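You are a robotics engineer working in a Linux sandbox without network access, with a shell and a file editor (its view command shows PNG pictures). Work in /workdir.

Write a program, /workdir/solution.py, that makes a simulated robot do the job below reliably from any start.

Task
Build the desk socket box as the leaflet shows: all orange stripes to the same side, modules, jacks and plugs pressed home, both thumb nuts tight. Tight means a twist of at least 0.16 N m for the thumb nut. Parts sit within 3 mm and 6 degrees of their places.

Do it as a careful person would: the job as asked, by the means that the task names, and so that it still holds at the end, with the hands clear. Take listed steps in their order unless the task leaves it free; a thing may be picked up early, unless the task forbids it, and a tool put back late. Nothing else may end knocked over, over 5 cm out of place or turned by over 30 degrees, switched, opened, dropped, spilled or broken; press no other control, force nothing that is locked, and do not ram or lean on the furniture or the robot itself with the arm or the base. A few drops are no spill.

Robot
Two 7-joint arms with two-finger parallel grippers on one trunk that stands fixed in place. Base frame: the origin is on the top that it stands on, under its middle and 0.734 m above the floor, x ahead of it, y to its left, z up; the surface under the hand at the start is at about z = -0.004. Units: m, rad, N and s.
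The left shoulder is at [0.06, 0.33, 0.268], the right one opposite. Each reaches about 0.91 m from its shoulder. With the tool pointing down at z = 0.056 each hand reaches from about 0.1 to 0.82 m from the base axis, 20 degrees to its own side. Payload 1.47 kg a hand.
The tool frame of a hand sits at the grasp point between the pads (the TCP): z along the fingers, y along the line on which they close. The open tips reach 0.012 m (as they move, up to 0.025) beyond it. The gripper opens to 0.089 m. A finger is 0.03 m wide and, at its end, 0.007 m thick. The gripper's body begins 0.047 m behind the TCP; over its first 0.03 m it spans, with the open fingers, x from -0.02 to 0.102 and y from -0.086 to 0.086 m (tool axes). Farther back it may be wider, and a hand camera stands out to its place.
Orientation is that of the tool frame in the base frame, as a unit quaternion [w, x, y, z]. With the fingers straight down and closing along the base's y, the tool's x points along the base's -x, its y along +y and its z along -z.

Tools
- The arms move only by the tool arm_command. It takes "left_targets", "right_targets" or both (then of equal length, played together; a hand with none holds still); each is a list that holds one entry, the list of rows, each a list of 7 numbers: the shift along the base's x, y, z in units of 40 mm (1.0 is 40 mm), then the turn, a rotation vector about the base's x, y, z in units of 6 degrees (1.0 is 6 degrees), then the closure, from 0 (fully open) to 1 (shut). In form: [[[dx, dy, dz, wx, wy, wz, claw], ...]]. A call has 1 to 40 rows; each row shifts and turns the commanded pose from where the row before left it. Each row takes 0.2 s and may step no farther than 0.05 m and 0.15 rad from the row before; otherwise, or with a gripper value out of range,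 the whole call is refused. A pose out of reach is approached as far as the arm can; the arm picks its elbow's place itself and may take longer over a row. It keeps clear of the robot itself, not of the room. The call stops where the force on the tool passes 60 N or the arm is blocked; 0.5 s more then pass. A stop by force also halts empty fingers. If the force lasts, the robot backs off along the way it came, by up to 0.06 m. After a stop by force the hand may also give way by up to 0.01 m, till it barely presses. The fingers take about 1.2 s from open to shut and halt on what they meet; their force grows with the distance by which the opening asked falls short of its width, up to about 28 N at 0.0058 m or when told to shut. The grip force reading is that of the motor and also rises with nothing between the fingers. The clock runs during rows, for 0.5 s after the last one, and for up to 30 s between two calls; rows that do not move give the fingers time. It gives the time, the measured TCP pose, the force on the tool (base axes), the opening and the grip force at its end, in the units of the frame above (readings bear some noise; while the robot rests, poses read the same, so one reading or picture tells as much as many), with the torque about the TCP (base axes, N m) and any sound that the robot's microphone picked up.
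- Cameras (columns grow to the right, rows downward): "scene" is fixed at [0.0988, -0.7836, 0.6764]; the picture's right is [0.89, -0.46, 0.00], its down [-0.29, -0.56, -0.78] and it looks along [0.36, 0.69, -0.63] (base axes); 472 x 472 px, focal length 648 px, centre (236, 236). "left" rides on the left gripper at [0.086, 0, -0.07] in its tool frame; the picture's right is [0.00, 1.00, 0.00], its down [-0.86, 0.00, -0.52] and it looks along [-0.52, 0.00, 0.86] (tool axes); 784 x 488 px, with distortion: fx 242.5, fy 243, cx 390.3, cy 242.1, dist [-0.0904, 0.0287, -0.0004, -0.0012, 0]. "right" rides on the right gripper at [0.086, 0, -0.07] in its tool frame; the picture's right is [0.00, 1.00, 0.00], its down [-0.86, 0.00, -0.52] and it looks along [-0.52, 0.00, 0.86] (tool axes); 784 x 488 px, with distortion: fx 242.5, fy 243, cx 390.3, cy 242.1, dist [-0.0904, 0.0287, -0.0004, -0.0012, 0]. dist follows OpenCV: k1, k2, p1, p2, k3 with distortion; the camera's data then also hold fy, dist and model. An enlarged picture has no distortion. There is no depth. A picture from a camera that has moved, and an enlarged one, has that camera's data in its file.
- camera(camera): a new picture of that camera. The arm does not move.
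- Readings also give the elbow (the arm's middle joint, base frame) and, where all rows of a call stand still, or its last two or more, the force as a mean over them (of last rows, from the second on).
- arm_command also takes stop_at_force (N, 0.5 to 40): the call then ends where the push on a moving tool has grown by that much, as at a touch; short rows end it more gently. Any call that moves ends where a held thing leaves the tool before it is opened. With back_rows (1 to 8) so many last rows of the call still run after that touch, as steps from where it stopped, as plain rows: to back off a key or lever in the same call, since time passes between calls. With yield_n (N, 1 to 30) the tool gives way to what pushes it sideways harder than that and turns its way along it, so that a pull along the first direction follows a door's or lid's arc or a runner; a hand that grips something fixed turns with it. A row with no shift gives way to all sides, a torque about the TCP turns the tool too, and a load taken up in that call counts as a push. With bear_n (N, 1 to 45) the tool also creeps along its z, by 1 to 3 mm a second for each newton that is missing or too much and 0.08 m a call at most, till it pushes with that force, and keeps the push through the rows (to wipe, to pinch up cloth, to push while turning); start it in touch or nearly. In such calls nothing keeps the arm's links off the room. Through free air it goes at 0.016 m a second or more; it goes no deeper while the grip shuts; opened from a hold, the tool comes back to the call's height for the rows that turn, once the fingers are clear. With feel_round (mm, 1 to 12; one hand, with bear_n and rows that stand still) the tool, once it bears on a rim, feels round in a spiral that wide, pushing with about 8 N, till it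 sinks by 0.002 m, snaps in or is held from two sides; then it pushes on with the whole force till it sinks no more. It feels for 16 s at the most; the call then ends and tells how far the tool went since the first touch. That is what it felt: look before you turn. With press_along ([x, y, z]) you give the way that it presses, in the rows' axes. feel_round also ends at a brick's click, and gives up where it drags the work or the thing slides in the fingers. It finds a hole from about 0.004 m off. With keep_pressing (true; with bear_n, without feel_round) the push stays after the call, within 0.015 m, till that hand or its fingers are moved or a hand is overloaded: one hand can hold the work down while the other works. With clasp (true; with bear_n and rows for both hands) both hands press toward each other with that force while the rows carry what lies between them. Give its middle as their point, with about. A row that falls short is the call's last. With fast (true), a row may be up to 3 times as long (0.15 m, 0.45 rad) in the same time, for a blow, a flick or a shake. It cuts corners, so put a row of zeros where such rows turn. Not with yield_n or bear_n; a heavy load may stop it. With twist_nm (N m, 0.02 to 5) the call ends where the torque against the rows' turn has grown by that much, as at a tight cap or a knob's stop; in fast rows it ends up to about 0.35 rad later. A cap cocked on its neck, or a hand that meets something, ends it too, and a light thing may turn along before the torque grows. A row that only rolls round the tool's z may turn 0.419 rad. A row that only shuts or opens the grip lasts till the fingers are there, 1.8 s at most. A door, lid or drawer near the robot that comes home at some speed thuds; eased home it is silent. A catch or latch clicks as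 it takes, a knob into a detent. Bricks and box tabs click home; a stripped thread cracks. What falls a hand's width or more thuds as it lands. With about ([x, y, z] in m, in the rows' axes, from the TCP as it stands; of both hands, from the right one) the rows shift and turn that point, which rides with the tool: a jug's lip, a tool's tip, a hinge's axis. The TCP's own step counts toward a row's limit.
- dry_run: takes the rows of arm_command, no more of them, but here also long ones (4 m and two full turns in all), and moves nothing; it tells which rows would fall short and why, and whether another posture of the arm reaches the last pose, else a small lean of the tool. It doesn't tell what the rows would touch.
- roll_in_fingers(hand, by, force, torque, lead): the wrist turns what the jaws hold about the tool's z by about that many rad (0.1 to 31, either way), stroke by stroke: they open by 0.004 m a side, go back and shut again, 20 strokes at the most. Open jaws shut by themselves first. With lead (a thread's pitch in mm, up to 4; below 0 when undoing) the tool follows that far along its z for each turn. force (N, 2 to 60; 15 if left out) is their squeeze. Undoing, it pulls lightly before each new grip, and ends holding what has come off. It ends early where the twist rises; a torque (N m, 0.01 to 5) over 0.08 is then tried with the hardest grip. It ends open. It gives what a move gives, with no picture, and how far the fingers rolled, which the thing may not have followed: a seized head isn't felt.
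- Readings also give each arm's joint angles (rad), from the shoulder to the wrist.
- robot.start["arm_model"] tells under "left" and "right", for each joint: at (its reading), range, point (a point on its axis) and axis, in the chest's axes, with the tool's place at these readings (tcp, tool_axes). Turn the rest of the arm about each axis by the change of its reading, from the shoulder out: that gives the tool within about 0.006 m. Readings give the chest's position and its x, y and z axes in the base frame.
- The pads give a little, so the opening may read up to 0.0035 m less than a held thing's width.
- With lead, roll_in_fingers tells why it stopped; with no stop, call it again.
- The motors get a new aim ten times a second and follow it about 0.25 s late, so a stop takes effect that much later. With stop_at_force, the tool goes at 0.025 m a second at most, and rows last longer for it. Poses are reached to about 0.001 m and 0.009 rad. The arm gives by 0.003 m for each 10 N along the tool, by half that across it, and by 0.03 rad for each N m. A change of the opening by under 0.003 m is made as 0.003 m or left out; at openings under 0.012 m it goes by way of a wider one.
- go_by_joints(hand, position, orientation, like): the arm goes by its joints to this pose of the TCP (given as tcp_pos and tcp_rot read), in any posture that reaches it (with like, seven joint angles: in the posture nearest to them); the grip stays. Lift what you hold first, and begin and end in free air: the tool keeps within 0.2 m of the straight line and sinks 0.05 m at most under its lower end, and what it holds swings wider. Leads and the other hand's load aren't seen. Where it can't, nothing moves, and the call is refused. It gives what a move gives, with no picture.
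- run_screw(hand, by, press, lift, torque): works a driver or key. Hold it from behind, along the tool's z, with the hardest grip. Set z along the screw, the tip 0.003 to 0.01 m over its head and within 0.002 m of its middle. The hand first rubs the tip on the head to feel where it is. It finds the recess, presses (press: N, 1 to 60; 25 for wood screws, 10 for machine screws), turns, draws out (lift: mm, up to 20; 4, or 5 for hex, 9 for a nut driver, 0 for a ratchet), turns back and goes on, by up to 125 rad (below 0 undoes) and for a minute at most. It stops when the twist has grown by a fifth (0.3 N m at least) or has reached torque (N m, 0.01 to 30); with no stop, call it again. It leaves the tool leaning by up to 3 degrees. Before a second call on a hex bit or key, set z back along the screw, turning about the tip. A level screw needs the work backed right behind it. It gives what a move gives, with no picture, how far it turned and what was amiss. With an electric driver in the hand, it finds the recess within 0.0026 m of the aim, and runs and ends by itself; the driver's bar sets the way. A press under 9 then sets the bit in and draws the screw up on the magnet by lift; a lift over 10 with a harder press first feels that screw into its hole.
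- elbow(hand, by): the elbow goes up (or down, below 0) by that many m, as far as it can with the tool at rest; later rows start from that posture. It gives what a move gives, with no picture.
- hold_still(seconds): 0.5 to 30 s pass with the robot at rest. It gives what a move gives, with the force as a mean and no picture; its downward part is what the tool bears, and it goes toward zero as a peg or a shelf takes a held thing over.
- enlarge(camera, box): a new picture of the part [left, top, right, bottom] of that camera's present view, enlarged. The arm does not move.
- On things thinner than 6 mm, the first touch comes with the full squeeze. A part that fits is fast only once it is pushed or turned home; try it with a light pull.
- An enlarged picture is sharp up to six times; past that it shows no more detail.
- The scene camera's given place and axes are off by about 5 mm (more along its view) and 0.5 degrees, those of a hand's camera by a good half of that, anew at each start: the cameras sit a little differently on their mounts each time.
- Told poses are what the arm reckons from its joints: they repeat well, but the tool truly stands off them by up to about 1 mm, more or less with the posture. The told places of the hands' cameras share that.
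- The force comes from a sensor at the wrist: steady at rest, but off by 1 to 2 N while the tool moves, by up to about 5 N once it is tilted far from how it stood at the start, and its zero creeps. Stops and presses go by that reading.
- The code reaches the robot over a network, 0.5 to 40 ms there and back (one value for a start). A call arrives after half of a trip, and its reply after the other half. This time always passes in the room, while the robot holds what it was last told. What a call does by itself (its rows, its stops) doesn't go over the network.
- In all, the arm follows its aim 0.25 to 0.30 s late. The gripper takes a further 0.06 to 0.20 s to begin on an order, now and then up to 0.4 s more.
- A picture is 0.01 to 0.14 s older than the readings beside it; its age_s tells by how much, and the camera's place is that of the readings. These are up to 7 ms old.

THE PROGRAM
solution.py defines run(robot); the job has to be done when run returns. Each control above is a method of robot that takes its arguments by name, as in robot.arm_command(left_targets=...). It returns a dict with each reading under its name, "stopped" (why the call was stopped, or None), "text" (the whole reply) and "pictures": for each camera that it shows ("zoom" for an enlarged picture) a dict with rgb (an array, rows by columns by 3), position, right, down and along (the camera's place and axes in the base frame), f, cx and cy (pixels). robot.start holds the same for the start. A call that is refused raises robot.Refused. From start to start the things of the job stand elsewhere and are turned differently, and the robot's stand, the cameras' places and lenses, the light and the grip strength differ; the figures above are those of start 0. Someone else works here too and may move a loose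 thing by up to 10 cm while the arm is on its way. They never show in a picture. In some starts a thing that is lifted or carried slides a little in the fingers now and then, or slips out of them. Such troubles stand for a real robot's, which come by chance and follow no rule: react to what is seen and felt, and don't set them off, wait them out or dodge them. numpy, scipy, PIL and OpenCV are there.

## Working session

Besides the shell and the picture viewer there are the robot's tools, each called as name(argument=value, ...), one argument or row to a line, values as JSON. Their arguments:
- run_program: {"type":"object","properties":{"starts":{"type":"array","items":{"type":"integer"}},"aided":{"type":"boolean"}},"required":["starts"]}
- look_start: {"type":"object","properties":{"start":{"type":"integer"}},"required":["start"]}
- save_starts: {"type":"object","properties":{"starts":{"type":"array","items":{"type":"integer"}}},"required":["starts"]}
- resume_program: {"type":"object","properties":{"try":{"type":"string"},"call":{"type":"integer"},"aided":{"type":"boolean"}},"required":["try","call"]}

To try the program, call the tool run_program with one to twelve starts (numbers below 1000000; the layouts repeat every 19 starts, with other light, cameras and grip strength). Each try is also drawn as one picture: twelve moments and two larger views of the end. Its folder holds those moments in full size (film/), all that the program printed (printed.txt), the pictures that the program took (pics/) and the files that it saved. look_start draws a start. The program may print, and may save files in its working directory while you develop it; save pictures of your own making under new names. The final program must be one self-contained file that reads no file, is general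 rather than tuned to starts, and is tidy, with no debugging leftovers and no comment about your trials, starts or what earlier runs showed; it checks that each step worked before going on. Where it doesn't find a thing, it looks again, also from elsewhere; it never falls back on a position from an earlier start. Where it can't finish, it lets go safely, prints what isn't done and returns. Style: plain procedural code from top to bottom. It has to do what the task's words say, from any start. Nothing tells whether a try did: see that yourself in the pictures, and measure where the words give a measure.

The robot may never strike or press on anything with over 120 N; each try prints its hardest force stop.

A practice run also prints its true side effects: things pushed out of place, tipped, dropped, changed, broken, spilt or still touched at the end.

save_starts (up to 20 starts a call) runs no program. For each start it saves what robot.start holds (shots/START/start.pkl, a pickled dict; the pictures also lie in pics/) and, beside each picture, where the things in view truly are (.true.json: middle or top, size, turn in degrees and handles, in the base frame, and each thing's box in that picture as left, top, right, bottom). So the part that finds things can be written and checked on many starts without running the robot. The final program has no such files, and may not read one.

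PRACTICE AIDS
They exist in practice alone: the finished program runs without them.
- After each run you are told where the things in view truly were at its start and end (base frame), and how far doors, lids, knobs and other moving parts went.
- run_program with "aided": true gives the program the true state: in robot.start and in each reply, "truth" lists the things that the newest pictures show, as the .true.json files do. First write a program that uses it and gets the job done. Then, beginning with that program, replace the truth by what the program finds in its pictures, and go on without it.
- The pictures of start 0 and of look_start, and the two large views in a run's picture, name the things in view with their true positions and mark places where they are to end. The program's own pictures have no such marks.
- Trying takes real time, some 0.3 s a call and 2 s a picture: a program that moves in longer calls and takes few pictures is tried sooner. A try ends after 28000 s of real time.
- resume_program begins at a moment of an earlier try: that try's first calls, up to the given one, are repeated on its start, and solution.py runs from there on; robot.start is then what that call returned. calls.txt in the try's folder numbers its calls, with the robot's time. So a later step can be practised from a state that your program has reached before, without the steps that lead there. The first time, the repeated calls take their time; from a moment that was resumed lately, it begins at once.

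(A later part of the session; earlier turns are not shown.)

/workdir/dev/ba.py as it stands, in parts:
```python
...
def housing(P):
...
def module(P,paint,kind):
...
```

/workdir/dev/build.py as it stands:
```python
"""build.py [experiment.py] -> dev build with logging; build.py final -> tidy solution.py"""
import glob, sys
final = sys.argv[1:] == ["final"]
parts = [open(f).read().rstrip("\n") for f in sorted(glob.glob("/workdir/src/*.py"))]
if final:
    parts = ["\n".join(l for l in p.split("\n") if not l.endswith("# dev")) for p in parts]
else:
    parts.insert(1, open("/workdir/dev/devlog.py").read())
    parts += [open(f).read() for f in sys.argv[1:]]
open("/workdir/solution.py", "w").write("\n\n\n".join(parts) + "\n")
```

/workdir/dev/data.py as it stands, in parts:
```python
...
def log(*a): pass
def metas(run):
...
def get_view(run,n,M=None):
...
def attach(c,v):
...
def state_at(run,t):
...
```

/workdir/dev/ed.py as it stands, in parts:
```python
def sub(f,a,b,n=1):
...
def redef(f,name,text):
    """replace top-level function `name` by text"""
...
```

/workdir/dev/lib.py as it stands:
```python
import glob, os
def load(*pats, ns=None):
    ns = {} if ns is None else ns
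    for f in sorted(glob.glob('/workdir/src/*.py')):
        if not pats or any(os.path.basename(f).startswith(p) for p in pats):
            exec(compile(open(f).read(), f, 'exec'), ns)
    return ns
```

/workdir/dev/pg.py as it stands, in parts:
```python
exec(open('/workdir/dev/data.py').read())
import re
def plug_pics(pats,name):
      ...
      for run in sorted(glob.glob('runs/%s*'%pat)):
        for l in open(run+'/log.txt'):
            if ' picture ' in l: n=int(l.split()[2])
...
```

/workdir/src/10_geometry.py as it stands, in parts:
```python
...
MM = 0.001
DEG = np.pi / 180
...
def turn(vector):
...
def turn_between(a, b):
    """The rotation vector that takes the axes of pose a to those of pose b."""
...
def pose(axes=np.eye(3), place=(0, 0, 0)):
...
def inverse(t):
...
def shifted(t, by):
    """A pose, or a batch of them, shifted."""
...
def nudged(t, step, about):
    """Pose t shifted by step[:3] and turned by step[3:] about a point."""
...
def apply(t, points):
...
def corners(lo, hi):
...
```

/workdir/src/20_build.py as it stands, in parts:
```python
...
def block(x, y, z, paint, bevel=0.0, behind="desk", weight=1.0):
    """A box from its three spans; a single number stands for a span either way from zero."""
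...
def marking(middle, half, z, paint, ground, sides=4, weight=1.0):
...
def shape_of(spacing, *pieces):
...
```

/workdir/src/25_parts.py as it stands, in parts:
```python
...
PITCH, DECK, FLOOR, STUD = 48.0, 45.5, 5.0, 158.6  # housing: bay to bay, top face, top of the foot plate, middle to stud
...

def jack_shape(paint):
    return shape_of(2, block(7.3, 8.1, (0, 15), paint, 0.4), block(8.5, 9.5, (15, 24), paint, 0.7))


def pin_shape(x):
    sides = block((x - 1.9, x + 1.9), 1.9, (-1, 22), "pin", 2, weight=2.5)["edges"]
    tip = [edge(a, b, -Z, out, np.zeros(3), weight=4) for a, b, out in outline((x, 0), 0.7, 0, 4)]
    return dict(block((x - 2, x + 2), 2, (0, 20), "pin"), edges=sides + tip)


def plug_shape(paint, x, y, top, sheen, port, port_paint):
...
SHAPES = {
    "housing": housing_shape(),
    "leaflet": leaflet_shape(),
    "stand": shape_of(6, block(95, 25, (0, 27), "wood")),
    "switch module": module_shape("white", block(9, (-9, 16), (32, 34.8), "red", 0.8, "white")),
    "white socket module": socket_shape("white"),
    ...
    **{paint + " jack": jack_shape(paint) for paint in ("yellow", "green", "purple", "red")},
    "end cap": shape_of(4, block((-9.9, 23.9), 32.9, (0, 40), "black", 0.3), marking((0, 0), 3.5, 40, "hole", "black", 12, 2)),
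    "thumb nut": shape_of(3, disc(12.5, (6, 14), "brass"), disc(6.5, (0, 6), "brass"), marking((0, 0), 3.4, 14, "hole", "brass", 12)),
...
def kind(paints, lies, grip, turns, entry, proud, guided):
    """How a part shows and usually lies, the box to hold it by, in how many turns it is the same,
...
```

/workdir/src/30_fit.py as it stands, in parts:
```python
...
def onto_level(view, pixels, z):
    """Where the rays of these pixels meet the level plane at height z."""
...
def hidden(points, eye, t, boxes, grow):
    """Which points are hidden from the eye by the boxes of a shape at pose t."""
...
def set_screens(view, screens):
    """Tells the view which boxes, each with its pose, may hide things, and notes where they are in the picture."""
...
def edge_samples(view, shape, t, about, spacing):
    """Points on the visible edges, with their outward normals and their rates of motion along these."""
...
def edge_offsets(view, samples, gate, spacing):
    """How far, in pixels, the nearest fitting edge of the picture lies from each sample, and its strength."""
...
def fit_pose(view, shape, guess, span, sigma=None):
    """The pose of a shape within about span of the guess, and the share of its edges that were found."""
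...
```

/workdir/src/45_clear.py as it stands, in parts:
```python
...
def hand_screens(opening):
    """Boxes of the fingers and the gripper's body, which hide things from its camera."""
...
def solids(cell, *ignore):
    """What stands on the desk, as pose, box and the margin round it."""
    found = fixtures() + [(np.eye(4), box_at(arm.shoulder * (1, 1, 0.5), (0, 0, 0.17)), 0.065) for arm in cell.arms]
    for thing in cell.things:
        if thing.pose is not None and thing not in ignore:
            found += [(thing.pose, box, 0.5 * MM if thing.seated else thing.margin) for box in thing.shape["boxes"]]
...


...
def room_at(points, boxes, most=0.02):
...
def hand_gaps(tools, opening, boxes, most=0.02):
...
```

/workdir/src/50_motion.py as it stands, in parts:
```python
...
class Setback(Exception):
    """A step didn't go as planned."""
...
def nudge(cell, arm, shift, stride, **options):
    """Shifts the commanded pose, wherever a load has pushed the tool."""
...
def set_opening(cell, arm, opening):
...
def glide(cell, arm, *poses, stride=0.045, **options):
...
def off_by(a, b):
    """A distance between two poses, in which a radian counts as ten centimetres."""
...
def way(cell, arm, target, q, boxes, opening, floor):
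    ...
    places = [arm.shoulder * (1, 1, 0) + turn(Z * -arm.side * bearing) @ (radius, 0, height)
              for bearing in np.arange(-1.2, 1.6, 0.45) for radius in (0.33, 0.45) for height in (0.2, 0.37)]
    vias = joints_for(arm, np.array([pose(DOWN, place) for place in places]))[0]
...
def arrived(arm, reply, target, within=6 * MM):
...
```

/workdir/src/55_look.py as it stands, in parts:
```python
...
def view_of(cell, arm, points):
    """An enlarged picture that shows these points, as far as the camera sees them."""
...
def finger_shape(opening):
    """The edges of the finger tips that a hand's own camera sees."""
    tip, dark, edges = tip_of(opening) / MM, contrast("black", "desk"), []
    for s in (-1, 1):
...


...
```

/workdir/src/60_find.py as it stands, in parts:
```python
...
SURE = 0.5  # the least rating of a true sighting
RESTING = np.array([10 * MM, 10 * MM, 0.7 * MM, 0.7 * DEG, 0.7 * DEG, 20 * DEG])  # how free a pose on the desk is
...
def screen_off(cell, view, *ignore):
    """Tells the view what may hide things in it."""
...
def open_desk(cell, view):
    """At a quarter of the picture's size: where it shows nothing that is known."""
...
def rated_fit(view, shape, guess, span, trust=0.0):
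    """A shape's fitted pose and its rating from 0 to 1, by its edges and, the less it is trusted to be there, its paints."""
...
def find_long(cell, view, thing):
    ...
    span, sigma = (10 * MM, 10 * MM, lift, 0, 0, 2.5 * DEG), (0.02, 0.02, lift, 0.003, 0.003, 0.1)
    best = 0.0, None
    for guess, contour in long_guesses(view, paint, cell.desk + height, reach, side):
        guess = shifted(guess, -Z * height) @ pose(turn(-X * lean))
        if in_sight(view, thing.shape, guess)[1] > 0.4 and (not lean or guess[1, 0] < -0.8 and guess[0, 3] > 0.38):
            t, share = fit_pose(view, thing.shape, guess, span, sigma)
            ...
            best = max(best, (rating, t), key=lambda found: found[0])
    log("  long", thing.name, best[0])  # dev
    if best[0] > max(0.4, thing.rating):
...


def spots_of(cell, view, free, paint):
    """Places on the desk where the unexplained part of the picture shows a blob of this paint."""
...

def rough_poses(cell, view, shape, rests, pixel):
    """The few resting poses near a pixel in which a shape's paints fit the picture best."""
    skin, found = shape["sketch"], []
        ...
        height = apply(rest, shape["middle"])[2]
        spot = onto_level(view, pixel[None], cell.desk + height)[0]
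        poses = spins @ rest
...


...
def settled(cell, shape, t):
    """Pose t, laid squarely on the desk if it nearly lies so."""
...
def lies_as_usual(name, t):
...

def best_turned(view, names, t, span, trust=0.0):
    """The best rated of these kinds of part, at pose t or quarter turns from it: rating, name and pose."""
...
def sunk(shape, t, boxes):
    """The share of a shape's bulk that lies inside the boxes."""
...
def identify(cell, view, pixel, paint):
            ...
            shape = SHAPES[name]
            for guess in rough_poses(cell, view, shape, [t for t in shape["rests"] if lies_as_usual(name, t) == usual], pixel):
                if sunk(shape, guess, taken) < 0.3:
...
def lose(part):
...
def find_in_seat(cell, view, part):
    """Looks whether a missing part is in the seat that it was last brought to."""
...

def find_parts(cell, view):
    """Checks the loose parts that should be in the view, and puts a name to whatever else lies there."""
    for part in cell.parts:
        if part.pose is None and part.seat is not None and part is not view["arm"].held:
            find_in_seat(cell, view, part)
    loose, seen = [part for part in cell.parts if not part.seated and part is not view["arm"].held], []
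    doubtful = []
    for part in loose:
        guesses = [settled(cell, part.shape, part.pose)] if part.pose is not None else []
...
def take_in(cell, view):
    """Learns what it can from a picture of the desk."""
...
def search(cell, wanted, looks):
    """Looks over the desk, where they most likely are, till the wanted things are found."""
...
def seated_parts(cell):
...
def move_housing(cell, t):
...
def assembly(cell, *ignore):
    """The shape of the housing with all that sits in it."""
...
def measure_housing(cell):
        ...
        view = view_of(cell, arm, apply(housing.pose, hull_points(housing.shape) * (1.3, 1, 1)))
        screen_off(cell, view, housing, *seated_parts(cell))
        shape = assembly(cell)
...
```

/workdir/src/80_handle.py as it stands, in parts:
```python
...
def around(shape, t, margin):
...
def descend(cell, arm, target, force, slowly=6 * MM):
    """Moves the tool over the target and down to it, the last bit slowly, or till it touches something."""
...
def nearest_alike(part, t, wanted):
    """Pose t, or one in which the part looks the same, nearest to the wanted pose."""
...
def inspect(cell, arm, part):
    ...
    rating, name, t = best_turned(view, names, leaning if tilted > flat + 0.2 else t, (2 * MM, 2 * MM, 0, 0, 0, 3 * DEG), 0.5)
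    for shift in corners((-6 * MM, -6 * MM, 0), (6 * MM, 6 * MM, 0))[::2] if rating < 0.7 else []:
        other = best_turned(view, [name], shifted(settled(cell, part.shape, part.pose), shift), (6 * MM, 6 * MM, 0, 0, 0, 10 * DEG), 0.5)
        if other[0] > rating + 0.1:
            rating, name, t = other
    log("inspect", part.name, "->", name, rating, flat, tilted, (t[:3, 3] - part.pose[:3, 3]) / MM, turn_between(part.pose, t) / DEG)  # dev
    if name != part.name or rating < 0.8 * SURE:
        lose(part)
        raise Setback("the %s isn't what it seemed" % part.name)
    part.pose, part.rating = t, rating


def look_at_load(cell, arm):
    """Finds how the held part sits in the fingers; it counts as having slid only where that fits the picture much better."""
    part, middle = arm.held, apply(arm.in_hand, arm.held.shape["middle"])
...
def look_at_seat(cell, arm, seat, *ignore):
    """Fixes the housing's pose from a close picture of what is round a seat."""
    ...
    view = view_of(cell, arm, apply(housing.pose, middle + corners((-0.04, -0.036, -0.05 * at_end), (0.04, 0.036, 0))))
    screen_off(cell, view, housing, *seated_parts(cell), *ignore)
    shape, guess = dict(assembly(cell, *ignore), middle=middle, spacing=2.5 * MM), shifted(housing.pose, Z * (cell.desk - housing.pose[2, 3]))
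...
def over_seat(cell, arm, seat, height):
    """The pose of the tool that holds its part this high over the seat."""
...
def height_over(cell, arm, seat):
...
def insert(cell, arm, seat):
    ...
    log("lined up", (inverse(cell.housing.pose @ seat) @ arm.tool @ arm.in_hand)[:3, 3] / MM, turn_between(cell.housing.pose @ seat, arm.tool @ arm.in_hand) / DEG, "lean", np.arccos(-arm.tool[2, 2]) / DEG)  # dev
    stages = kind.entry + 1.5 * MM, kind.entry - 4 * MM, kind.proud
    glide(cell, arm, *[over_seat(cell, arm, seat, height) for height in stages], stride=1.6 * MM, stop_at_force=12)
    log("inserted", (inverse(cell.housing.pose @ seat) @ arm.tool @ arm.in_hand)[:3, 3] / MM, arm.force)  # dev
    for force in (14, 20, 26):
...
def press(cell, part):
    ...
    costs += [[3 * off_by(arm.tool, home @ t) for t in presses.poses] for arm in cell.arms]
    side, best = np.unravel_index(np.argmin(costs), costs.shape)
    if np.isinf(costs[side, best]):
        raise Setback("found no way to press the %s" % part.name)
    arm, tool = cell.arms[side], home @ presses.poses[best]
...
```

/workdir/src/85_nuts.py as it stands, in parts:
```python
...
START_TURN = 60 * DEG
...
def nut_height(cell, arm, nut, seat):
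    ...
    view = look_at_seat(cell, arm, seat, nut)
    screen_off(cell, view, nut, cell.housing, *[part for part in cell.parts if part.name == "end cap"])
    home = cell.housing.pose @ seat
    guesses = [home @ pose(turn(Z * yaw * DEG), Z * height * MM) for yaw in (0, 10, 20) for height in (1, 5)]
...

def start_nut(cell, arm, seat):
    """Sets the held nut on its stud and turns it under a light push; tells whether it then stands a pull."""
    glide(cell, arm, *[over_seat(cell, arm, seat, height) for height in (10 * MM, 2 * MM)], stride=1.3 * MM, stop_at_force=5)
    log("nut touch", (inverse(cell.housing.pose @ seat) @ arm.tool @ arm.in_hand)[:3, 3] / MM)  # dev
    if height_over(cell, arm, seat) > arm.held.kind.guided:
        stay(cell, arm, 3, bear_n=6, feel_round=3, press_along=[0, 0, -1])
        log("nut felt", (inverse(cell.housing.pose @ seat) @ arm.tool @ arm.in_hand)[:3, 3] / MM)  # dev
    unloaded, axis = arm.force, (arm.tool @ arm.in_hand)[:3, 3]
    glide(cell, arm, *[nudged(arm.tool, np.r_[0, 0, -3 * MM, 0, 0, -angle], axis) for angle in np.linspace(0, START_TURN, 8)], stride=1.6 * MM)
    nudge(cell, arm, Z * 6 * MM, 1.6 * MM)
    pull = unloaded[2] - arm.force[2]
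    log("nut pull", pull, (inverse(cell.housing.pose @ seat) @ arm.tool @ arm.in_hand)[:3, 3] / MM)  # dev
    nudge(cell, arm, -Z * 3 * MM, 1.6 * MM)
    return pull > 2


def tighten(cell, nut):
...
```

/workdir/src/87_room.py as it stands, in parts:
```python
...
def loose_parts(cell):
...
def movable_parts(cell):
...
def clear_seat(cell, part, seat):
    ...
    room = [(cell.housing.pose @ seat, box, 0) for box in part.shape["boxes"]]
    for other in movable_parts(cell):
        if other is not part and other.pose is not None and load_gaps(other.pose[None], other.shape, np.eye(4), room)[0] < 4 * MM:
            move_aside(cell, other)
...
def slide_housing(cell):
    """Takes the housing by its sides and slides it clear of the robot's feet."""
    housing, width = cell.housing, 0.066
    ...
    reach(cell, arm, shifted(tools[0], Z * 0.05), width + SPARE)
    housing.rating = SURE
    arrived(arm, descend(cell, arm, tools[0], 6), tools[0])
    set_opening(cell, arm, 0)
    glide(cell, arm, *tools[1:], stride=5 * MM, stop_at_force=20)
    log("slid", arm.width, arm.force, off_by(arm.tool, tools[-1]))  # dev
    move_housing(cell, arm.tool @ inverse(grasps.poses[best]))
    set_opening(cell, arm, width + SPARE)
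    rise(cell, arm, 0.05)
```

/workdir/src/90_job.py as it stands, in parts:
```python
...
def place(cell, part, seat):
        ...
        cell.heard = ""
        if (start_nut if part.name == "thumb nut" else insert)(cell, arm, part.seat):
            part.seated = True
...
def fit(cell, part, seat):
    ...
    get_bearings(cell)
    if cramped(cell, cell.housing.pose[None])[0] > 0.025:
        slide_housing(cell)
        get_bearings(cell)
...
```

```bash
cd /workdir && python3 dev/ins.py 03 "jack" > /tmp/before.txt; cat > /tmp/e.py <<'E'
exec(open('/workdir/dev/ed.py').read())
redef('25','jack_shape','''def jack_shape(paint):
    mouth = marking((0, 0), (5.85, 4.2), 24, "hole", "desk", weight=1.5)["edges"]
    return shape_of(2, block(7.3, 8.1, (0, 15), paint, 0.4), block(8.5, 9.5, (15, 24), paint, 0.7), dict(edges=mouth))


def cap_shape():
    """An end cap, whose ribs stand out a little beyond its edges."""
    body = dict(block((-9.9, 25.2), 32.9, (0, 40), "black"), edges=block((-9.9, 23.9), 32.9, (0, 40), "black", 0.3)["edges"])
    return shape_of(4, body, marking((0, 0), 3.5, 40, "hole", "black", 12, 2))
''')
sub('25','''shape_of(4, block((-9.9, 23.9), 32.9, (0, 40), "black", 0.3), marking((0, 0), 3.5, 40, "hole", "black", 12, 2)),''','cap_shape(),')
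sub('60','''def best_turned(''','''def tumbled(cell, shape, t):
    """The poses in which a shape lies on each of its faces where it is at pose t, and square with that."""
    x, y = t[:2, np.argmin(np.abs(t[2, :3]))]
    poses = [pose(turn(Z * np.arctan2(y, x))) @ rest for rest in shape["rests"]]
    return [shifted(laid, apply(t - laid, shape["middle"]) * (1, 1, 0) + Z * cell.desk) for laid in poses]


def best_turned(''')
sub('80','''    for shift in corners((-6 * MM, -6 * MM, 0), (6 * MM, 6 * MM, 0))[::2] if rating < 0.7 else []:
        other = best_turned(view, [name], shifted(settled(cell, part.shape, part.pose), shift), (6 * MM, 6 * MM, 0, 0, 0, 10 * DEG), 0.5)
        if other[0] > rating + 0.1:
            rating, name, t = other
''','''    if rating < 0.8:
        guesses = [shifted(settled(cell, part.shape, part.pose), shift) for shift in corners((-6 * MM, -6 * MM, 0), (6 * MM, 6 * MM, 0))[::2]]
        others = [best_turned(view, [name], guess, (6 * MM, 6 * MM, 0, 0, 0, 10 * DEG), 0.5) for guess in guesses + tumbled(cell, part.shape, t)]
        rating, name, t = max([(rating, name, t)] + [other for other in others if other[0] > rating + 0.08], key=lambda found: found[0])
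''')
E
python3 /tmp/e.py; cat /tmp/before.txt; time python3 dev/ins.py 03 "jack"
```

```text
jack 100 94 81 99 91 83 99 86 65 90 90 89 63 100 91 59 90 72 83 [30:85  0.54 0.54 0.59 2] 95 81 76 100 91 85 91 80 81 94 91 95 93 100 91 88 86 74 98 83 72 90 82 86 86 85 90 83 83 82 94 92 79 100 92 94 98 89 77 96 83 100 90 91 90 94 86 67 93 80 84 90 95 93 89 86 78 96 78 90 80 99 87 92 92 72 96 88 100 90 98 89 80 88 89 87 79 92 92 79 86 99 88 92 79 90 100 92 87 91 82 92 67 76 58 [37:87  0.43 0.21 0.43 9] 83 89 [37:103 at it seemed 0.40 0.28 0.25 3] [37:112  0.46 0.45 0.39 2] 87 90 91 [39:58 at it seemed 0.00 0.00 0.00 1] 82 92 96 95 84 100 93 90 88 100 87 65 75 74 99 86 88 88 77 91 84 84 95 85 94 90 94 73 65 100 87 100 91 89 88 88 99 90
Still running in the background as job /tmp/bash_jobs.1000/4b4ef2fc4aa4 (pid 6279).
```

View /workdir/v/a.png

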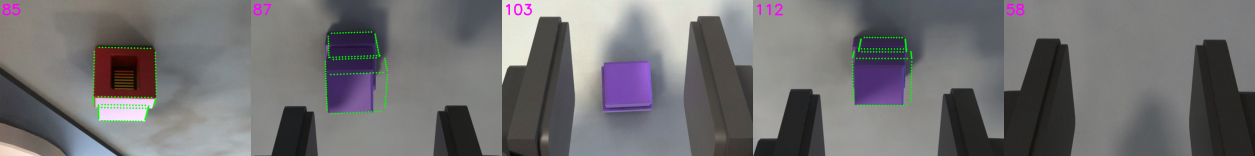

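```bash
cd /workdir && tail -1 /tmp/bash_jobs.1000/4b4ef2fc4aa4/stdout; cat /tmp/bash_jobs.1000/4b4ef2fc4aa4/stderr; dev/T 031_start39 436 462 160 all
```

```text
jack 100 96 81 99 86 75 99 82 65 74 75 83 63 100 90 [30:65  0.53 0.52 0.54 1] 85 73 79 60 85 81 76 100 92 76 87 73 76 88 79 95 80 100 86 77 77 74 98 82 72 72 82 83 85 85 85 74 79 83 77 85 92 100 92 82 98 87 77 96 83 100 85 79 88 81 82 76 93 73 70 81 95 91 81 83 78 96 78 84 78 89 86 78 91 72 96 82 100 86 98 89 64 80 73 79 79 78 77 79 84 99 77 71 75 90 100 87 84 94 68 88 [37:72  0.71 0.58 0.70 91] [37:77  0.99 0.76 0.70 90] [37:82  0.93 0.33 0.45 177] [37:87 where it was []] 72 83 [37:103  0.99 0.28 0.26 94] [37:112  0.73 0.32 0.32 179] 84 84 92 [39:58 at it seemed 0.00 0.00 0.00 1] 84 77 96 95 85 100 81 86 90 100 74 59 68 74 89 87 [42:54  0.85 0.80 0.77 180] 94 77 91 85 75 95 72 78 83 94 73 65 100 90 100 79 69 91 88 94 83

real	5m44.125s
user	6m55.738s
sys	0m1.043s
437.2 STATE done yellow jack call 283
438.8 ===== green jack
438.8 plan green jack 6.02 direct 11.10 here 0.49 there 0.66
447.1 travel left 2 level 0.1819 planned [0.172 -0.227 0. 2.593 -1.219 0.732 1.998] off 0.016
448.2 check green jack 0.94 {p57}
448.2 blob black [400. 260.] switch module 0.08
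448.2 inspect green jack -> green jack 0.0 0.0 0.0 [-0.00 -0.00 0.25] [-0.4 0.30 -0.] {p58}
448.2 SETBACK the green jack isn't what it seemed
452.2 STATE setback green jack call 289
453.7 ===== green jack
453.7 search ['green jack'] [0.498 0.375 0.014]
456.1 travel left 2 level 0.3026 planned [-0.097 -0.146 0. 1.986 0. 1.302 0.95] off 0.0664
456.8 blob green [440. 392.] green jack 0.85 {p59}
456.8 blob black [580. 428.] end cap 0.27
456.8 blob black [528. 472.] adaptor 0.24
456.8 blob black [724. 396.] end cap 0.14
456.8 plan green jack 5.93 direct 11.68 here 0.49 there 0.66
```

View /workdir/v/a.png

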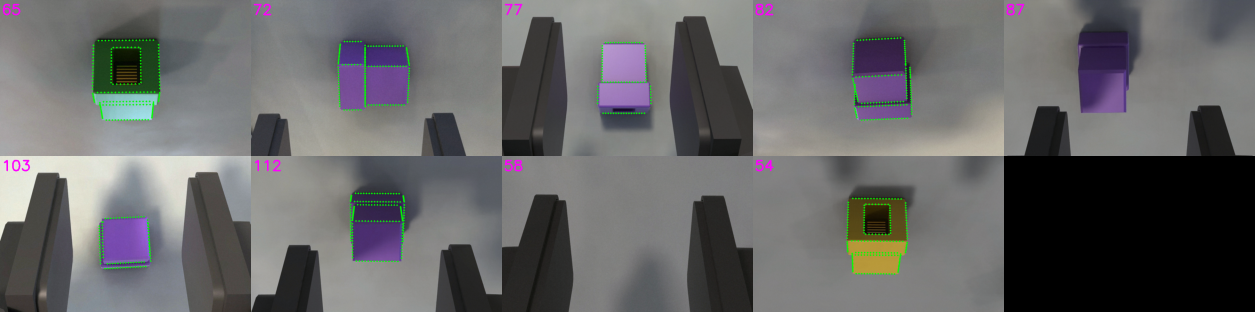

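```bash
cd /workdir && cat > /tmp/j.py <<'E'
exec(open('/workdir/dev/data.py').read())
import re
items=[]
for run in sorted(glob.glob('runs/031*'))[:7]:
    M=metas(run)
    for l in open(run+'/log.txt'):
        if ' picture ' in l: n=int(l.split()[2])
        g=re.search(r' inspect (.* jack) ->',l)
        if g: items.append((get_view(run,n,M),g[1],dict(M[n-1]['things'])[g[1]]))
R={}
for v,name,t in items:
    sh=SHAPES[name]; t,share=fit_pose(v,sh,t,(2*MM,2*MM,1*MM,0,0,3*DEG),RESTING)
    s=edge_samples(v,sh,t,t[:3,3],sh['spacing']); o,st=edge_offsets(v,s,0.6*MM,sh['spacing'])
    for k in np.unique(s['edge']):
        i=s['edge']==k; R.setdefault((k,bool(s['contrast'][i].any())),[]).append((np.median(o[i]/s['scale'][i])/MM,np.median(st[i])))
e=sh['edges']
for (k,sil),r in sorted(R.items()):
    r=np.array(r)
    if len(r)>5: print(k,sil,((e['a'][k]+e['b'][k])/2/MM).round(1),len(r),'off %.2f +- %.2f  strength %.2f %.2f'%(np.median(r[:,0]),r[:,0].std(),*np.percentile(r[:,1],(20,50))))
E
python3 /tmp/j.py
```

```text
0 True [ 0.  -8.1  0. ] 10 off -0.02 +- 0.02  strength 0.48 0.65
1 False [ 0.  -8.1 15. ] 6 off 0.05 +- 0.28  strength 0.09 0.10
4 True [-7.3  0.   0. ] 21 off -0.01 +- 0.02  strength 0.57 0.64
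5 True [7.3 0.  0. ] 28 off -0.01 +- 0.07  strength 0.56 0.61
6 False [-7.3  0.  15. ] 11 off 0.04 +- 0.32  strength 0.09 0.12
7 False [ 7.3  0.  15. ] 23 off 0.19 +- 0.27  strength 0.07 0.09
8 True [-7.3 -8.1  7.5] 23 off 0.08 +- 0.05  strength 0.60 0.64
9 True [-7.3  8.1  7.5] 22 off 0.08 +- 0.10  strength 0.59 0.67
10 True [ 7.3 -8.1  7.5] 38 off 0.11 +- 0.05  strength 0.57 0.63
11 True [7.3 8.1 7.5] 33 off 0.09 +- 0.06  strength 0.58 0.63
12 True [ 0.  -9.5 15. ] 11 off -0.15 +- 0.10  strength 0.32 0.38
13 False [ 0.  -9.5 24. ] 6 off 0.12 +- 0.07  strength 0.37 0.44
13 True [ 0.  -9.5 24. ] 39 off -0.02 +- 0.05  strength 0.58 0.64
15 True [ 0.   9.5 24. ] 40 off -0.01 +- 0.04  strength 0.59 0.64
16 True [-8.5  0.  15. ] 18 off -0.01 +- 0.07  strength 0.26 0.34
17 True [ 8.5  0.  15. ] 31 off -0.04 +- 0.13  strength 0.16 0.30
18 False [-8.5  0.  24. ] 11 off -0.00 +- 0.13  strength 0.51 0.60
18 True [-8.5  0.  24. ] 42 off 0.01 +- 0.05  strength 0.57 0.62
19 False [ 8.5  0.  24. ] 22 off 0.01 +- 0.13  strength 0.48 0.56
19 True [ 8.5  0.  24. ] 23 off 0.01 +- 0.03  strength 0.57 0.65
20 True [-8.5 -9.5 19.5] 23 off -0.02 +- 0.15  strength 0.58 0.63
21 True [-8.5  9.5 19.5] 22 off -0.00 +- 0.11  strength 0.56 0.60
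22 True [ 8.5 -9.5 19.5] 38 off -0.01 +- 0.08  strength 0.56 0.63
23 True [ 8.5  9.5 19.5] 33 off -0.01 +- 0.14  strength 0.55 0.62
24 True [ 0.   4.2 24. ] 40 off -0.13 +- 0.14  strength 0.67 0.74
25 True [-5.9  0.  24. ] 42 off -0.20 +- 0.15  strength 0.72 0.78
26 True [-0.  -4.2 24. ] 40 off -0.12 +- 0.16  strength 0.70 0.76
27 True [ 5.8 -0.  24. ] 42 off -0.03 +- 0.16  strength 0.73 0.80
```

```bash
cd /workdir && cat > /tmp/e.py <<'E'
exec(open('/workdir/dev/ed.py').read())
sub('25','(5.85, 4.2), 24, "hole", "desk", weight=1.5)','(5.73, 4.08), 24, "hole", "desk", weight=0.8)')
sub('80','    if rating < 0.8:\n        guesses','    if rating < 0.78:\n        guesses')
# the housing takes along what sits in it
sub('45','''    """What stands on the desk, as pose, box and the margin round it."""''','''    """What stands on the desk, as pose, box and the margin round it; with the housing, what sits in it is ignored too."""''')
sub('45','if thing.pose is not None and thing not in ignore:','if thing.pose is not None and thing not in ignore and not (thing.seated and cell.housing in ignore):')
sub('60','screen_off(cell, view, housing, *seated_parts(cell))','screen_off(cell, view, housing)')
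sub('80','screen_off(cell, view, housing, *seated_parts(cell), *ignore)','screen_off(cell, view, housing)')
sub('85','''    screen_off(cell, view, nut, cell.housing, *[part for part in cell.parts if part.name == "end cap"])\n''','')
sub('50','for radius in (0.33, 0.45)','for radius in (0.25, 0.34, 0.45)')
redef('85','start_nut','''def start_nut(cell, arm, seat):
    """Sets the held nut on its stud and turns it under a light push; tells whether it then stands a pull."""
    unloaded = arm.force
    glide(cell, arm, *[over_seat(cell, arm, seat, height) for height in (10 * MM, 2 * MM)], stride=1.3 * MM, stop_at_force=5)
    log("nut touch", (inverse(cell.housing.pose @ seat) @ arm.tool @ arm.in_hand)[:3, 3] / MM, arm.force - unloaded)  # dev
    if not 4.3 * MM < height_over(cell, arm, seat) < 10 * MM:
        view_of(cell, arm, around(arm.held.shape, arm.tool @ arm.in_hand, 20 * MM))  # dev
        return False
    axis = (arm.tool @ arm.in_hand)[:3, 3]
    glide(cell, arm, *[nudged(arm.tool, np.r_[0, 0, -3 * MM, 0, 0, -angle], axis) for angle in np.linspace(0, START_TURN, 8)], stride=1.6 * MM)
    nudge(cell, arm, Z * 6 * MM, 1.6 * MM)
    pull = unloaded[2] - arm.force[2]
    log("nut pull", pull, (inverse(cell.housing.pose @ seat) @ arm.tool @ arm.in_hand)[:3, 3] / MM)  # dev
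    nudge(cell, arm, -Z * 3 * MM, 1.6 * MM)
    return pull > 2
''')
redef('80','look_at_load','''def look_at_load(cell, arm, least=0.4):
    """Finds how the held part sits in the fingers; it counts as having slid only where that fits the picture much better."""
    part, middle = arm.held, apply(arm.in_hand, arm.held.shape["middle"])
    view = view_of(cell, arm, around(part.shape, arm.tool @ arm.in_hand, 8 * MM))
    view["camera"] = arm.camera
    set_screens(view, [(np.eye(4), box) for box in hand_screens(arm.width)])
    span = np.array([4 * MM, 0.8 * MM, 4 * MM, 1.5 * DEG, 6 * DEG, 1.5 * DEG])
    t, share = fit_pose(view, part.shape, arm.in_hand, 0.3 * span, (0.15 * MM, 0.1 * MM, 0.15 * MM, 0.2 * DEG, 0.2 * DEG, 0.1 * DEG))
    shifts = [(0, 0), (0, 7), (-6, 3), (6, 3)] + [(0, -7), (0, 14), (0, 21), (-7, 11), (7, 11)] * (share < 0.5)
    slides = [np.array([x * MM, 0, z * MM, 0, angle * DEG, 0]) for x, z in shifts for angle in (-11, 0, 11)]
    slid, better = max((fit_pose(view, part.shape, nudged(arm.in_hand, slide, middle), span, 0.4 * span) for slide in slides),
                       key=lambda fit: fit[1] - 3 * off_by(fit[0], t))
    log("load", part.name, share, (apply(t, part.shape["middle"]) - middle) / MM, turn_between(arm.in_hand, t) / DEG, "or", better, (apply(slid, part.shape["middle"]) - middle) / MM, turn_between(arm.in_hand, slid)[1] / DEG)  # dev
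    if better > share + 0.15 + 3 * off_by(slid, t):
        log("SLID")  # dev
        t, share = slid, better
    if share < least:
        raise Setback("can't see how the %s sits in the fingers" % part.name)
    arm.in_hand = nearest_alike(part, t, arm.in_hand)
''')
sub('80','''    look_at_load(cell, arm)
    take_in(''','''    look_at_load(cell, arm, least=0)
    take_in(''')
sub('80','''    stages = kind.entry + 1.5 * MM, kind.entry - 4 * MM, kind.proud
    glide(cell, arm, *[over_seat(cell, arm, seat, height) for height in stages], stride=1.6 * MM, stop_at_force=12)
''','''    stages = [(0, kind.entry + 1.5 * MM), (0, kind.entry - 4 * MM), (0, kind.proud)]
    if arm.held.name == "end cap":  # drawn outward against its stud, it gets past the housing's edge
        stages[2:2] = [(2 * MM, kind.entry - 6 * MM), (2 * MM, kind.entry - 13 * MM)]
    glide(cell, arm, *[over_seat(cell, arm, seat @ pose(place=X * out), height) for out, height in stages], stride=1.6 * MM, stop_at_force=12)
''')
sub('80','''    if name != part.name or rating < 0.8 * SURE:
        lose(part)
''','''    if name != part.name or rating < 0.8 * SURE:
        lose(part)
        for other in cell.parts:
            if other.name == name and not other.seated and rating > SURE:
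                other.pose, other.rating = t, rating
''')
# parts on top of the housing
sub('60','def rough_poses(cell, view, shape, rests, pixel):','def rough_poses(view, shape, rests, pixel, ground):')
sub('60','The few resting poses near a pixel in which','The few poses near a pixel, resting at the height of the ground, in which')
sub('60','spot = onto_level(view, pixel[None], cell.desk + height)[0]','spot = onto_level(view, pixel[None], ground + height)[0]')
sub('60','rough_poses(cell, view, shape, [t for t in shape["rests"] if lies_as_usual(name, t) == usual], pixel)','rough_poses(view, shape, [t for t in shape["rests"] if lies_as_usual(name, t) == usual], pixel, cell.desk)')
sub('60','''def find_parts(cell, view):''','''def find_on_top(cell, view, part):
    """Looks whether a missing part lies on the housing, on a cap or on a module."""
    paint, eye, taken = part.kind.paints[0], view["camera"][:3, 3], solids(cell)
    built = [(cell.housing.pose, box, 0) for box in assembly(cell)["boxes"]]
    screen_off(cell, view)
    for pixel, ground in itertools.product(spots_of(cell, view, ~open_desk(cell, view), paint), cell.desk + np.array([DECK, DECK + 8]) * MM):
        point = onto_level(view, pixel[None], ground)
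        known = any(hidden(2 * point - eye, eye, other.pose, other.shape["boxes"], 0)[0] for other in seated_parts(cell) if other.kind.paints[0] == paint)
        if not known and room_at(point, built)[0] < 0.01:
            for guess in rough_poses(view, part.shape, part.shape["rests"], pixel, ground):
                rating, t = rated_fit(view, part.shape, guess, (5 * MM, 5 * MM, 0, 0, 0, 10 * DEG))
                borne = room_at(apply(t, part.shape["middle"][None]) * (1, 1, 0) + Z * ground, built)[0] < 3 * MM
                log("  on top", part.name, ground, rating, borne)  # dev
                if rating > max(SURE, part.rating) and borne and sunk(part.shape, t, taken) < 0.05:
                    part.pose, part.rating = t, rating


def find_parts(cell, view):''')
sub('60','''        if part.pose is None and part.seat is not None and part is not view["arm"].held:
            find_in_seat(cell, view, part)
''','''        if part.pose is None and part.seat is not None and part is not view["arm"].held:
            find_in_seat(cell, view, part)
        if part.pose is None and part.setbacks and part is not view["arm"].held:
            find_on_top(cell, view, part)
''')
# sliding
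sub('87','''    side, best = np.unravel_index(np.argmin(costs), costs.shape)
    if np.isinf(costs[side, best]):
        clear_round''','''    costs[:, hand_gaps(grasps.poses, width, [(part.seat, box, 0) for part in seated_parts(cell) for box in part.shape["boxes"]]) < 3 * MM] = np.inf
    side, best = np.unravel_index(np.argmin(costs), costs.shape)
    if np.isinf(costs[side, best]):
        clear_round''')
sub('87','''    housing.rating = SURE
    arrived(arm, descend(cell, arm, tools[0], 6), tools[0])
    set_opening(cell, arm, 0)
    glide(cell, arm, *tools[1:], stride=5 * MM, stop_at_force=20)
    log("slid", arm.width, arm.force, off_by(arm.tool, tools[-1]))  # dev
''','''    housing.rating = SURE
    look_at_seat(cell, arm, grasps.poses[best])
    if off_by(housing.pose, poses[0]) > 5 * MM:
        raise Setback("the housing isn't where it was")
    arrived(arm, descend(cell, arm, tools[0], 6), tools[0])
    set_opening(cell, arm, 0)
    glide(cell, arm, *shifted(tools, Z * 4 * MM), tools[-1], stride=4 * MM, stop_at_force=25)
    log("slid", arm.width, arm.force, off_by(arm.tool, tools[-1]))  # dev
''')
sub('87',"Takes the housing by its sides and slides it clear of the robot's feet.","Takes the housing by its sides and, bearing its weight, slides it clear of the robot's feet.")
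sub('90','''    if cramped(cell, cell.housing.pose[None])[0] > 0.025:
        slide_housing(cell)''','''    while cramped(cell, cell.housing.pose[None])[0] > 0.025 and cell.housing.setbacks < PATIENCE:
        cell.housing.setbacks += 1
        slide_housing(cell)''')
E
python3 /tmp/e.py && python3 dev/build.py dev/e_run.py && python3 dev/lint.py; python3 dev/way.py 031_start31 2>&1 | head -3 | cut -c150-; cat > /tmp/t.py <<'E'
exec(open('/workdir/dev/data.py').read())
import re
def log(*a):
    if a[0] in ('  on top',) and a[3]>0.4 or a[0]=='  long': print(*[round(x,3) if isinstance(x,float) else x for x in a],end=' | ')
for run,t0,t1 in (('031_start41',1338,1450),('031_start28',928,1000),('031_start28',1241,1300)):
    M=metas('runs/'+run)
    for n,m in enumerate(M,1):
        if t0<m['t']<t1:
            c=state_at(run,t0); move_housing(c,M[n]['things'][0][1]); c.housing.rating=1; c.desk=M[n]['desk']
            v=attach(c,get_view('runs/'+run,n,M)); miss=[p for p in c.parts if p.pose is None]; t=time.time()
            take_in(c,v); print(run[-2:],n,'%.1fs'%(time.time()-t),[(p.name,(apply(inverse(c.housing.pose),p.pose[:3,3])/MM).round(0),p.pose[2,2].round(1)) for p in miss if p.pose is not None],end=' ')
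            H=c.housing.pose; lose(c.housing); take_in(c,v); print('refound',None if c.housing.pose is None else off_by(H,c.housing.pose).round(4))
E
python3 /tmp/t.py | cut -c1-330
```

```text
undefined set()
unused {'on_stud', 'jack_shape'}
56] ups 23 downs 21 0.02 0.02 3
03] ups 23 downs 21 0.02 0.02 3
03] ups 23 downs 21 0.02 0.02 3
41 166 2.1s []   long housing 0.514 | refound 0.0171
41 167 2.0s []   long housing 0.492 | refound 0.0035
  on top thumb nut 0.04 0.887 True |   on top thumb nut 0.04 0.887 True |   on top thumb nut 0.04 0.887 True |   on top thumb nut 0.04 0.887 True |   on top thumb nut 0.048 0.729 False |   on top thumb nut 0.048 0.729 False |   on top thumb nut 0.048 0.729 False |   on top thumb nut 0.048 0.729 False | 41 168 0.7s [('thumb nut',
41 169 1.6s []   long housing 0.0 | refound None
41 170 1.5s []   long housing 0.54 | refound 0.0039
41 171 2.8s []   long housing 0.0 | refound None
  on top thumb nut 0.04 0.672 True |   on top thumb nut 0.04 0.672 True |   on top thumb nut 0.04 0.672 True |   on top thumb nut 0.04 0.672 True |   on top thumb nut 0.048 0.57 False |   on top thumb nut 0.048 0.57 False |   on top thumb nut 0.048 0.57 False |   on top thumb nut 0.048 0.57 False | 41 172 0.9s [('thumb nut', arr
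41 173 1.3s []   long housing 0.0 | refound None
41 174 2.5s []   long housing 0.0 | refound None
41 175 0.5s []   long housing 0.031 | refound None
41 176 2.4s []   long housing 0.0 | refound None
  on top thumb nut 0.04 0.726 True |   on top thumb nut 0.04 0.726 True |   on top thumb nut 0.04 0.726 True |   on top thumb nut 0.04 0.726 True |   on top thumb nut 0.048 0.58 False |   on top thumb nut 0.048 0.58 False |   on top thumb nut 0.048 0.58 False |   on top thumb nut 0.048 0.58 False | 41 177 2.6s [('thumb nut', arr
  on top thumb nut 0.04 0.803 True |   on top thumb nut 0.04 0.803 True |   on top thumb nut 0.04 0.803 True |   on top thumb nut 0.04 0.803 True |   on top thumb nut 0.048 0.689 False |   on top thumb nut 0.048 0.689 False |   on top thumb nut 0.048 0.689 False |   on top thumb nut 0.048 0.689 False | 41 178 1.3s [('thumb nut',
41 179 1.0s []   long housing 0.0 | refound None
41 180 2.1s []   long housing 0.502 | refound 0.0037
41 181 1.6s []   long housing 0.0 | refound None
41 182 2.1s []   long housing 0.0 | refound None
  on top thumb nut 0.04 0.808 True |   on top thumb nut 0.04 0.808 True |   on top thumb nut 0.04 0.808 True |   on top thumb nut 0.04 0.808 True |   on top thumb nut 0.048 0.764 False |   on top thumb nut 0.048 0.764 False |   on top thumb nut 0.048 0.764 False |   on top thumb nut 0.048 0.764 False | 41 183 1.3s [('thumb nut',
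  on top thumb nut 0.04 0.731 True |   on top thumb nut 0.04 0.731 True |   on top thumb nut 0.04 0.731 True |   on top thumb nut 0.04 0.731 True |   on top thumb nut 0.048 0.546 False |   on top thumb nut 0.048 0.546 False |   on top thumb nut 0.048 0.546 False |   on top thumb nut 0.048 0.546 False | 41 184 2.2s [('thumb nut',
  on top thumb nut 0.037 0.739 True |   on top thumb nut 0.037 0.739 True |   on top thumb nut 0.037 0.739 True |   on top thumb nut 0.037 0.739 True |   on top thumb nut 0.045 0.618 False |   on top thumb nut 0.045 0.618 False |   on top thumb nut 0.045 0.618 False |   on top thumb nut 0.045 0.618 False | 28 122 0.7s [('thumb n
  on top thumb nut 0.037 0.567 True |   on top thumb nut 0.037 0.567 True |   on top thumb nut 0.037 0.567 True |   on top thumb nut 0.037 0.567 True |   on top thumb nut 0.045 0.488 False |   on top thumb nut 0.045 0.488 False |   on top thumb nut 0.045 0.488 False |   on top thumb nut 0.045 0.488 False | 28 123 0.8s [('thumb n
  on top thumb nut 0.037 0.944 True |   on top thumb nut 0.037 0.944 True |   on top thumb nut 0.037 0.944 True |   on top thumb nut 0.037 0.944 True |   on top thumb nut 0.045 0.861 False |   on top thumb nut 0.045 0.861 False |   on top thumb nut 0.045 0.861 False |   on top thumb nut 0.045 0.861 False | 28 124 0.7s [('thumb n
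28 125 2.1s []   long housing 0.567 | refound 0.0065
28 126 0.5s []   long housing 0.0 | refound None
  on top thumb nut 0.037 0.78 True |   on top thumb nut 0.037 0.78 True |   on top thumb nut 0.037 0.78 True |   on top thumb nut 0.037 0.78 True |   on top thumb nut 0.045 0.805 False |   on top thumb nut 0.045 0.805 False |   on top thumb nut 0.045 0.805 False |   on top thumb nut 0.045 0.805 False |   on top thumb nut 0.037 0
28 128 0.8s []   long housing 0.0 | refound None
28 129 2.2s []   long housing 0.0 | refound None
28 130 2.4s []   long housing 0.0 | refound None
28 131 0.9s []   long housing 0.467 | refound 0.0026
28 132 2.0s []   long housing 0.0 | refound None
28 166 0.8s []   long housing 0.486 | refound 0.0034
28 167 0.8s []   long housing 0.49 | refound 0.0033
  on top thumb nut 0.038 0.833 True |   on top thumb nut 0.038 0.833 True |   on top thumb nut 0.038 0.833 True |   on top thumb nut 0.038 0.833 True |   on top thumb nut 0.046 0.777 False |   on top thumb nut 0.046 0.777 False |   on top thumb nut 0.046 0.777 False |   on top thumb nut 0.046 0.777 False |   on top thumb nut 0.0
28 169 1.1s []   long housing 0.535 | refound 0.0039
28 170 1.0s []   long housing 0.0 | refound None
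28 171 0.7s []   long housing 0.0 | refound None
  on top thumb nut 0.038 0.656 True |   on top thumb nut 0.038 0.656 True |   on top thumb nut 0.038 0.656 True |   on top thumb nut 0.038 0.656 True |   on top thumb nut 0.046 0.626 False |   on top thumb nut 0.046 0.626 False |   on top thumb nut 0.046 0.626 False |   on top thumb nut 0.046 0.626 False |   on top thumb nut 0.0
28 173 1.7s []   long housing 0.478 | refound 0.0024
28 174 2.0s []   long housing 0.0 | refound None
```

```bash
cd /workdir && cat > /tmp/e.py <<'E'
exec(open('/workdir/dev/ed.py').read())
sub('60','''    best = 0.0, None
    for guess, contour in long_guesses''','''    best, shape = (0.0, None), assembly(cell) if thing is cell.housing else thing.shape
    for guess, contour in long_guesses''')
s=open('/workdir/src/60_find.py').read()
a=s.index('    for guess, contour in long_guesses'); b=s.index('    log("  long"')
s=s[:a]+s[a:b].replace('thing.shape','shape')+s[b:]
open('/workdir/src/60_find.py','w').write(s)
sub('87','''    for other in movable_parts(cell):
        if other is not part''','''    for other in loose_parts(cell):
        if other is not part''')
E
python3 /tmp/e.py; sed -i "s/if a\[0\] in ('  on top',) and a\[3\]>0.4 or /if /" /tmp/t.py; python3 /tmp/t.py | grep -v "refound None" | sed 's/.*long housing//' | tr '\n' ' '; python3 dev/build.py dev/e_run.py && python3 dev/lint.py
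```

```text
 0.785 | refound 0.0007  0.785 | refound 0.0008  0.826 | refound 0.0004  0.846 | refound 0.0018  0.746 | refound 0.0012  0.831 | refound 0.0009  0.934 | refound 0.0005  0.849 | refound 0.002  0.833 | refound 0.0008  0.785 | refound 0.0004  0.763 | refound 0.0006  0.786 | refound 0.0014  0.866 | refound 0.0019  0.871 | refound 0.0059  0.871 | refound 0.0038  0.795 | refound 0.0029  0.825 | refound 0.0008  0.817 | refound 0.0009  0.808 | refound 0.0033  0.471 | refound 0.0333  0.851 | refound 0.0029 undefined set()
unused {'on_stud', 'jack_shape'}
```

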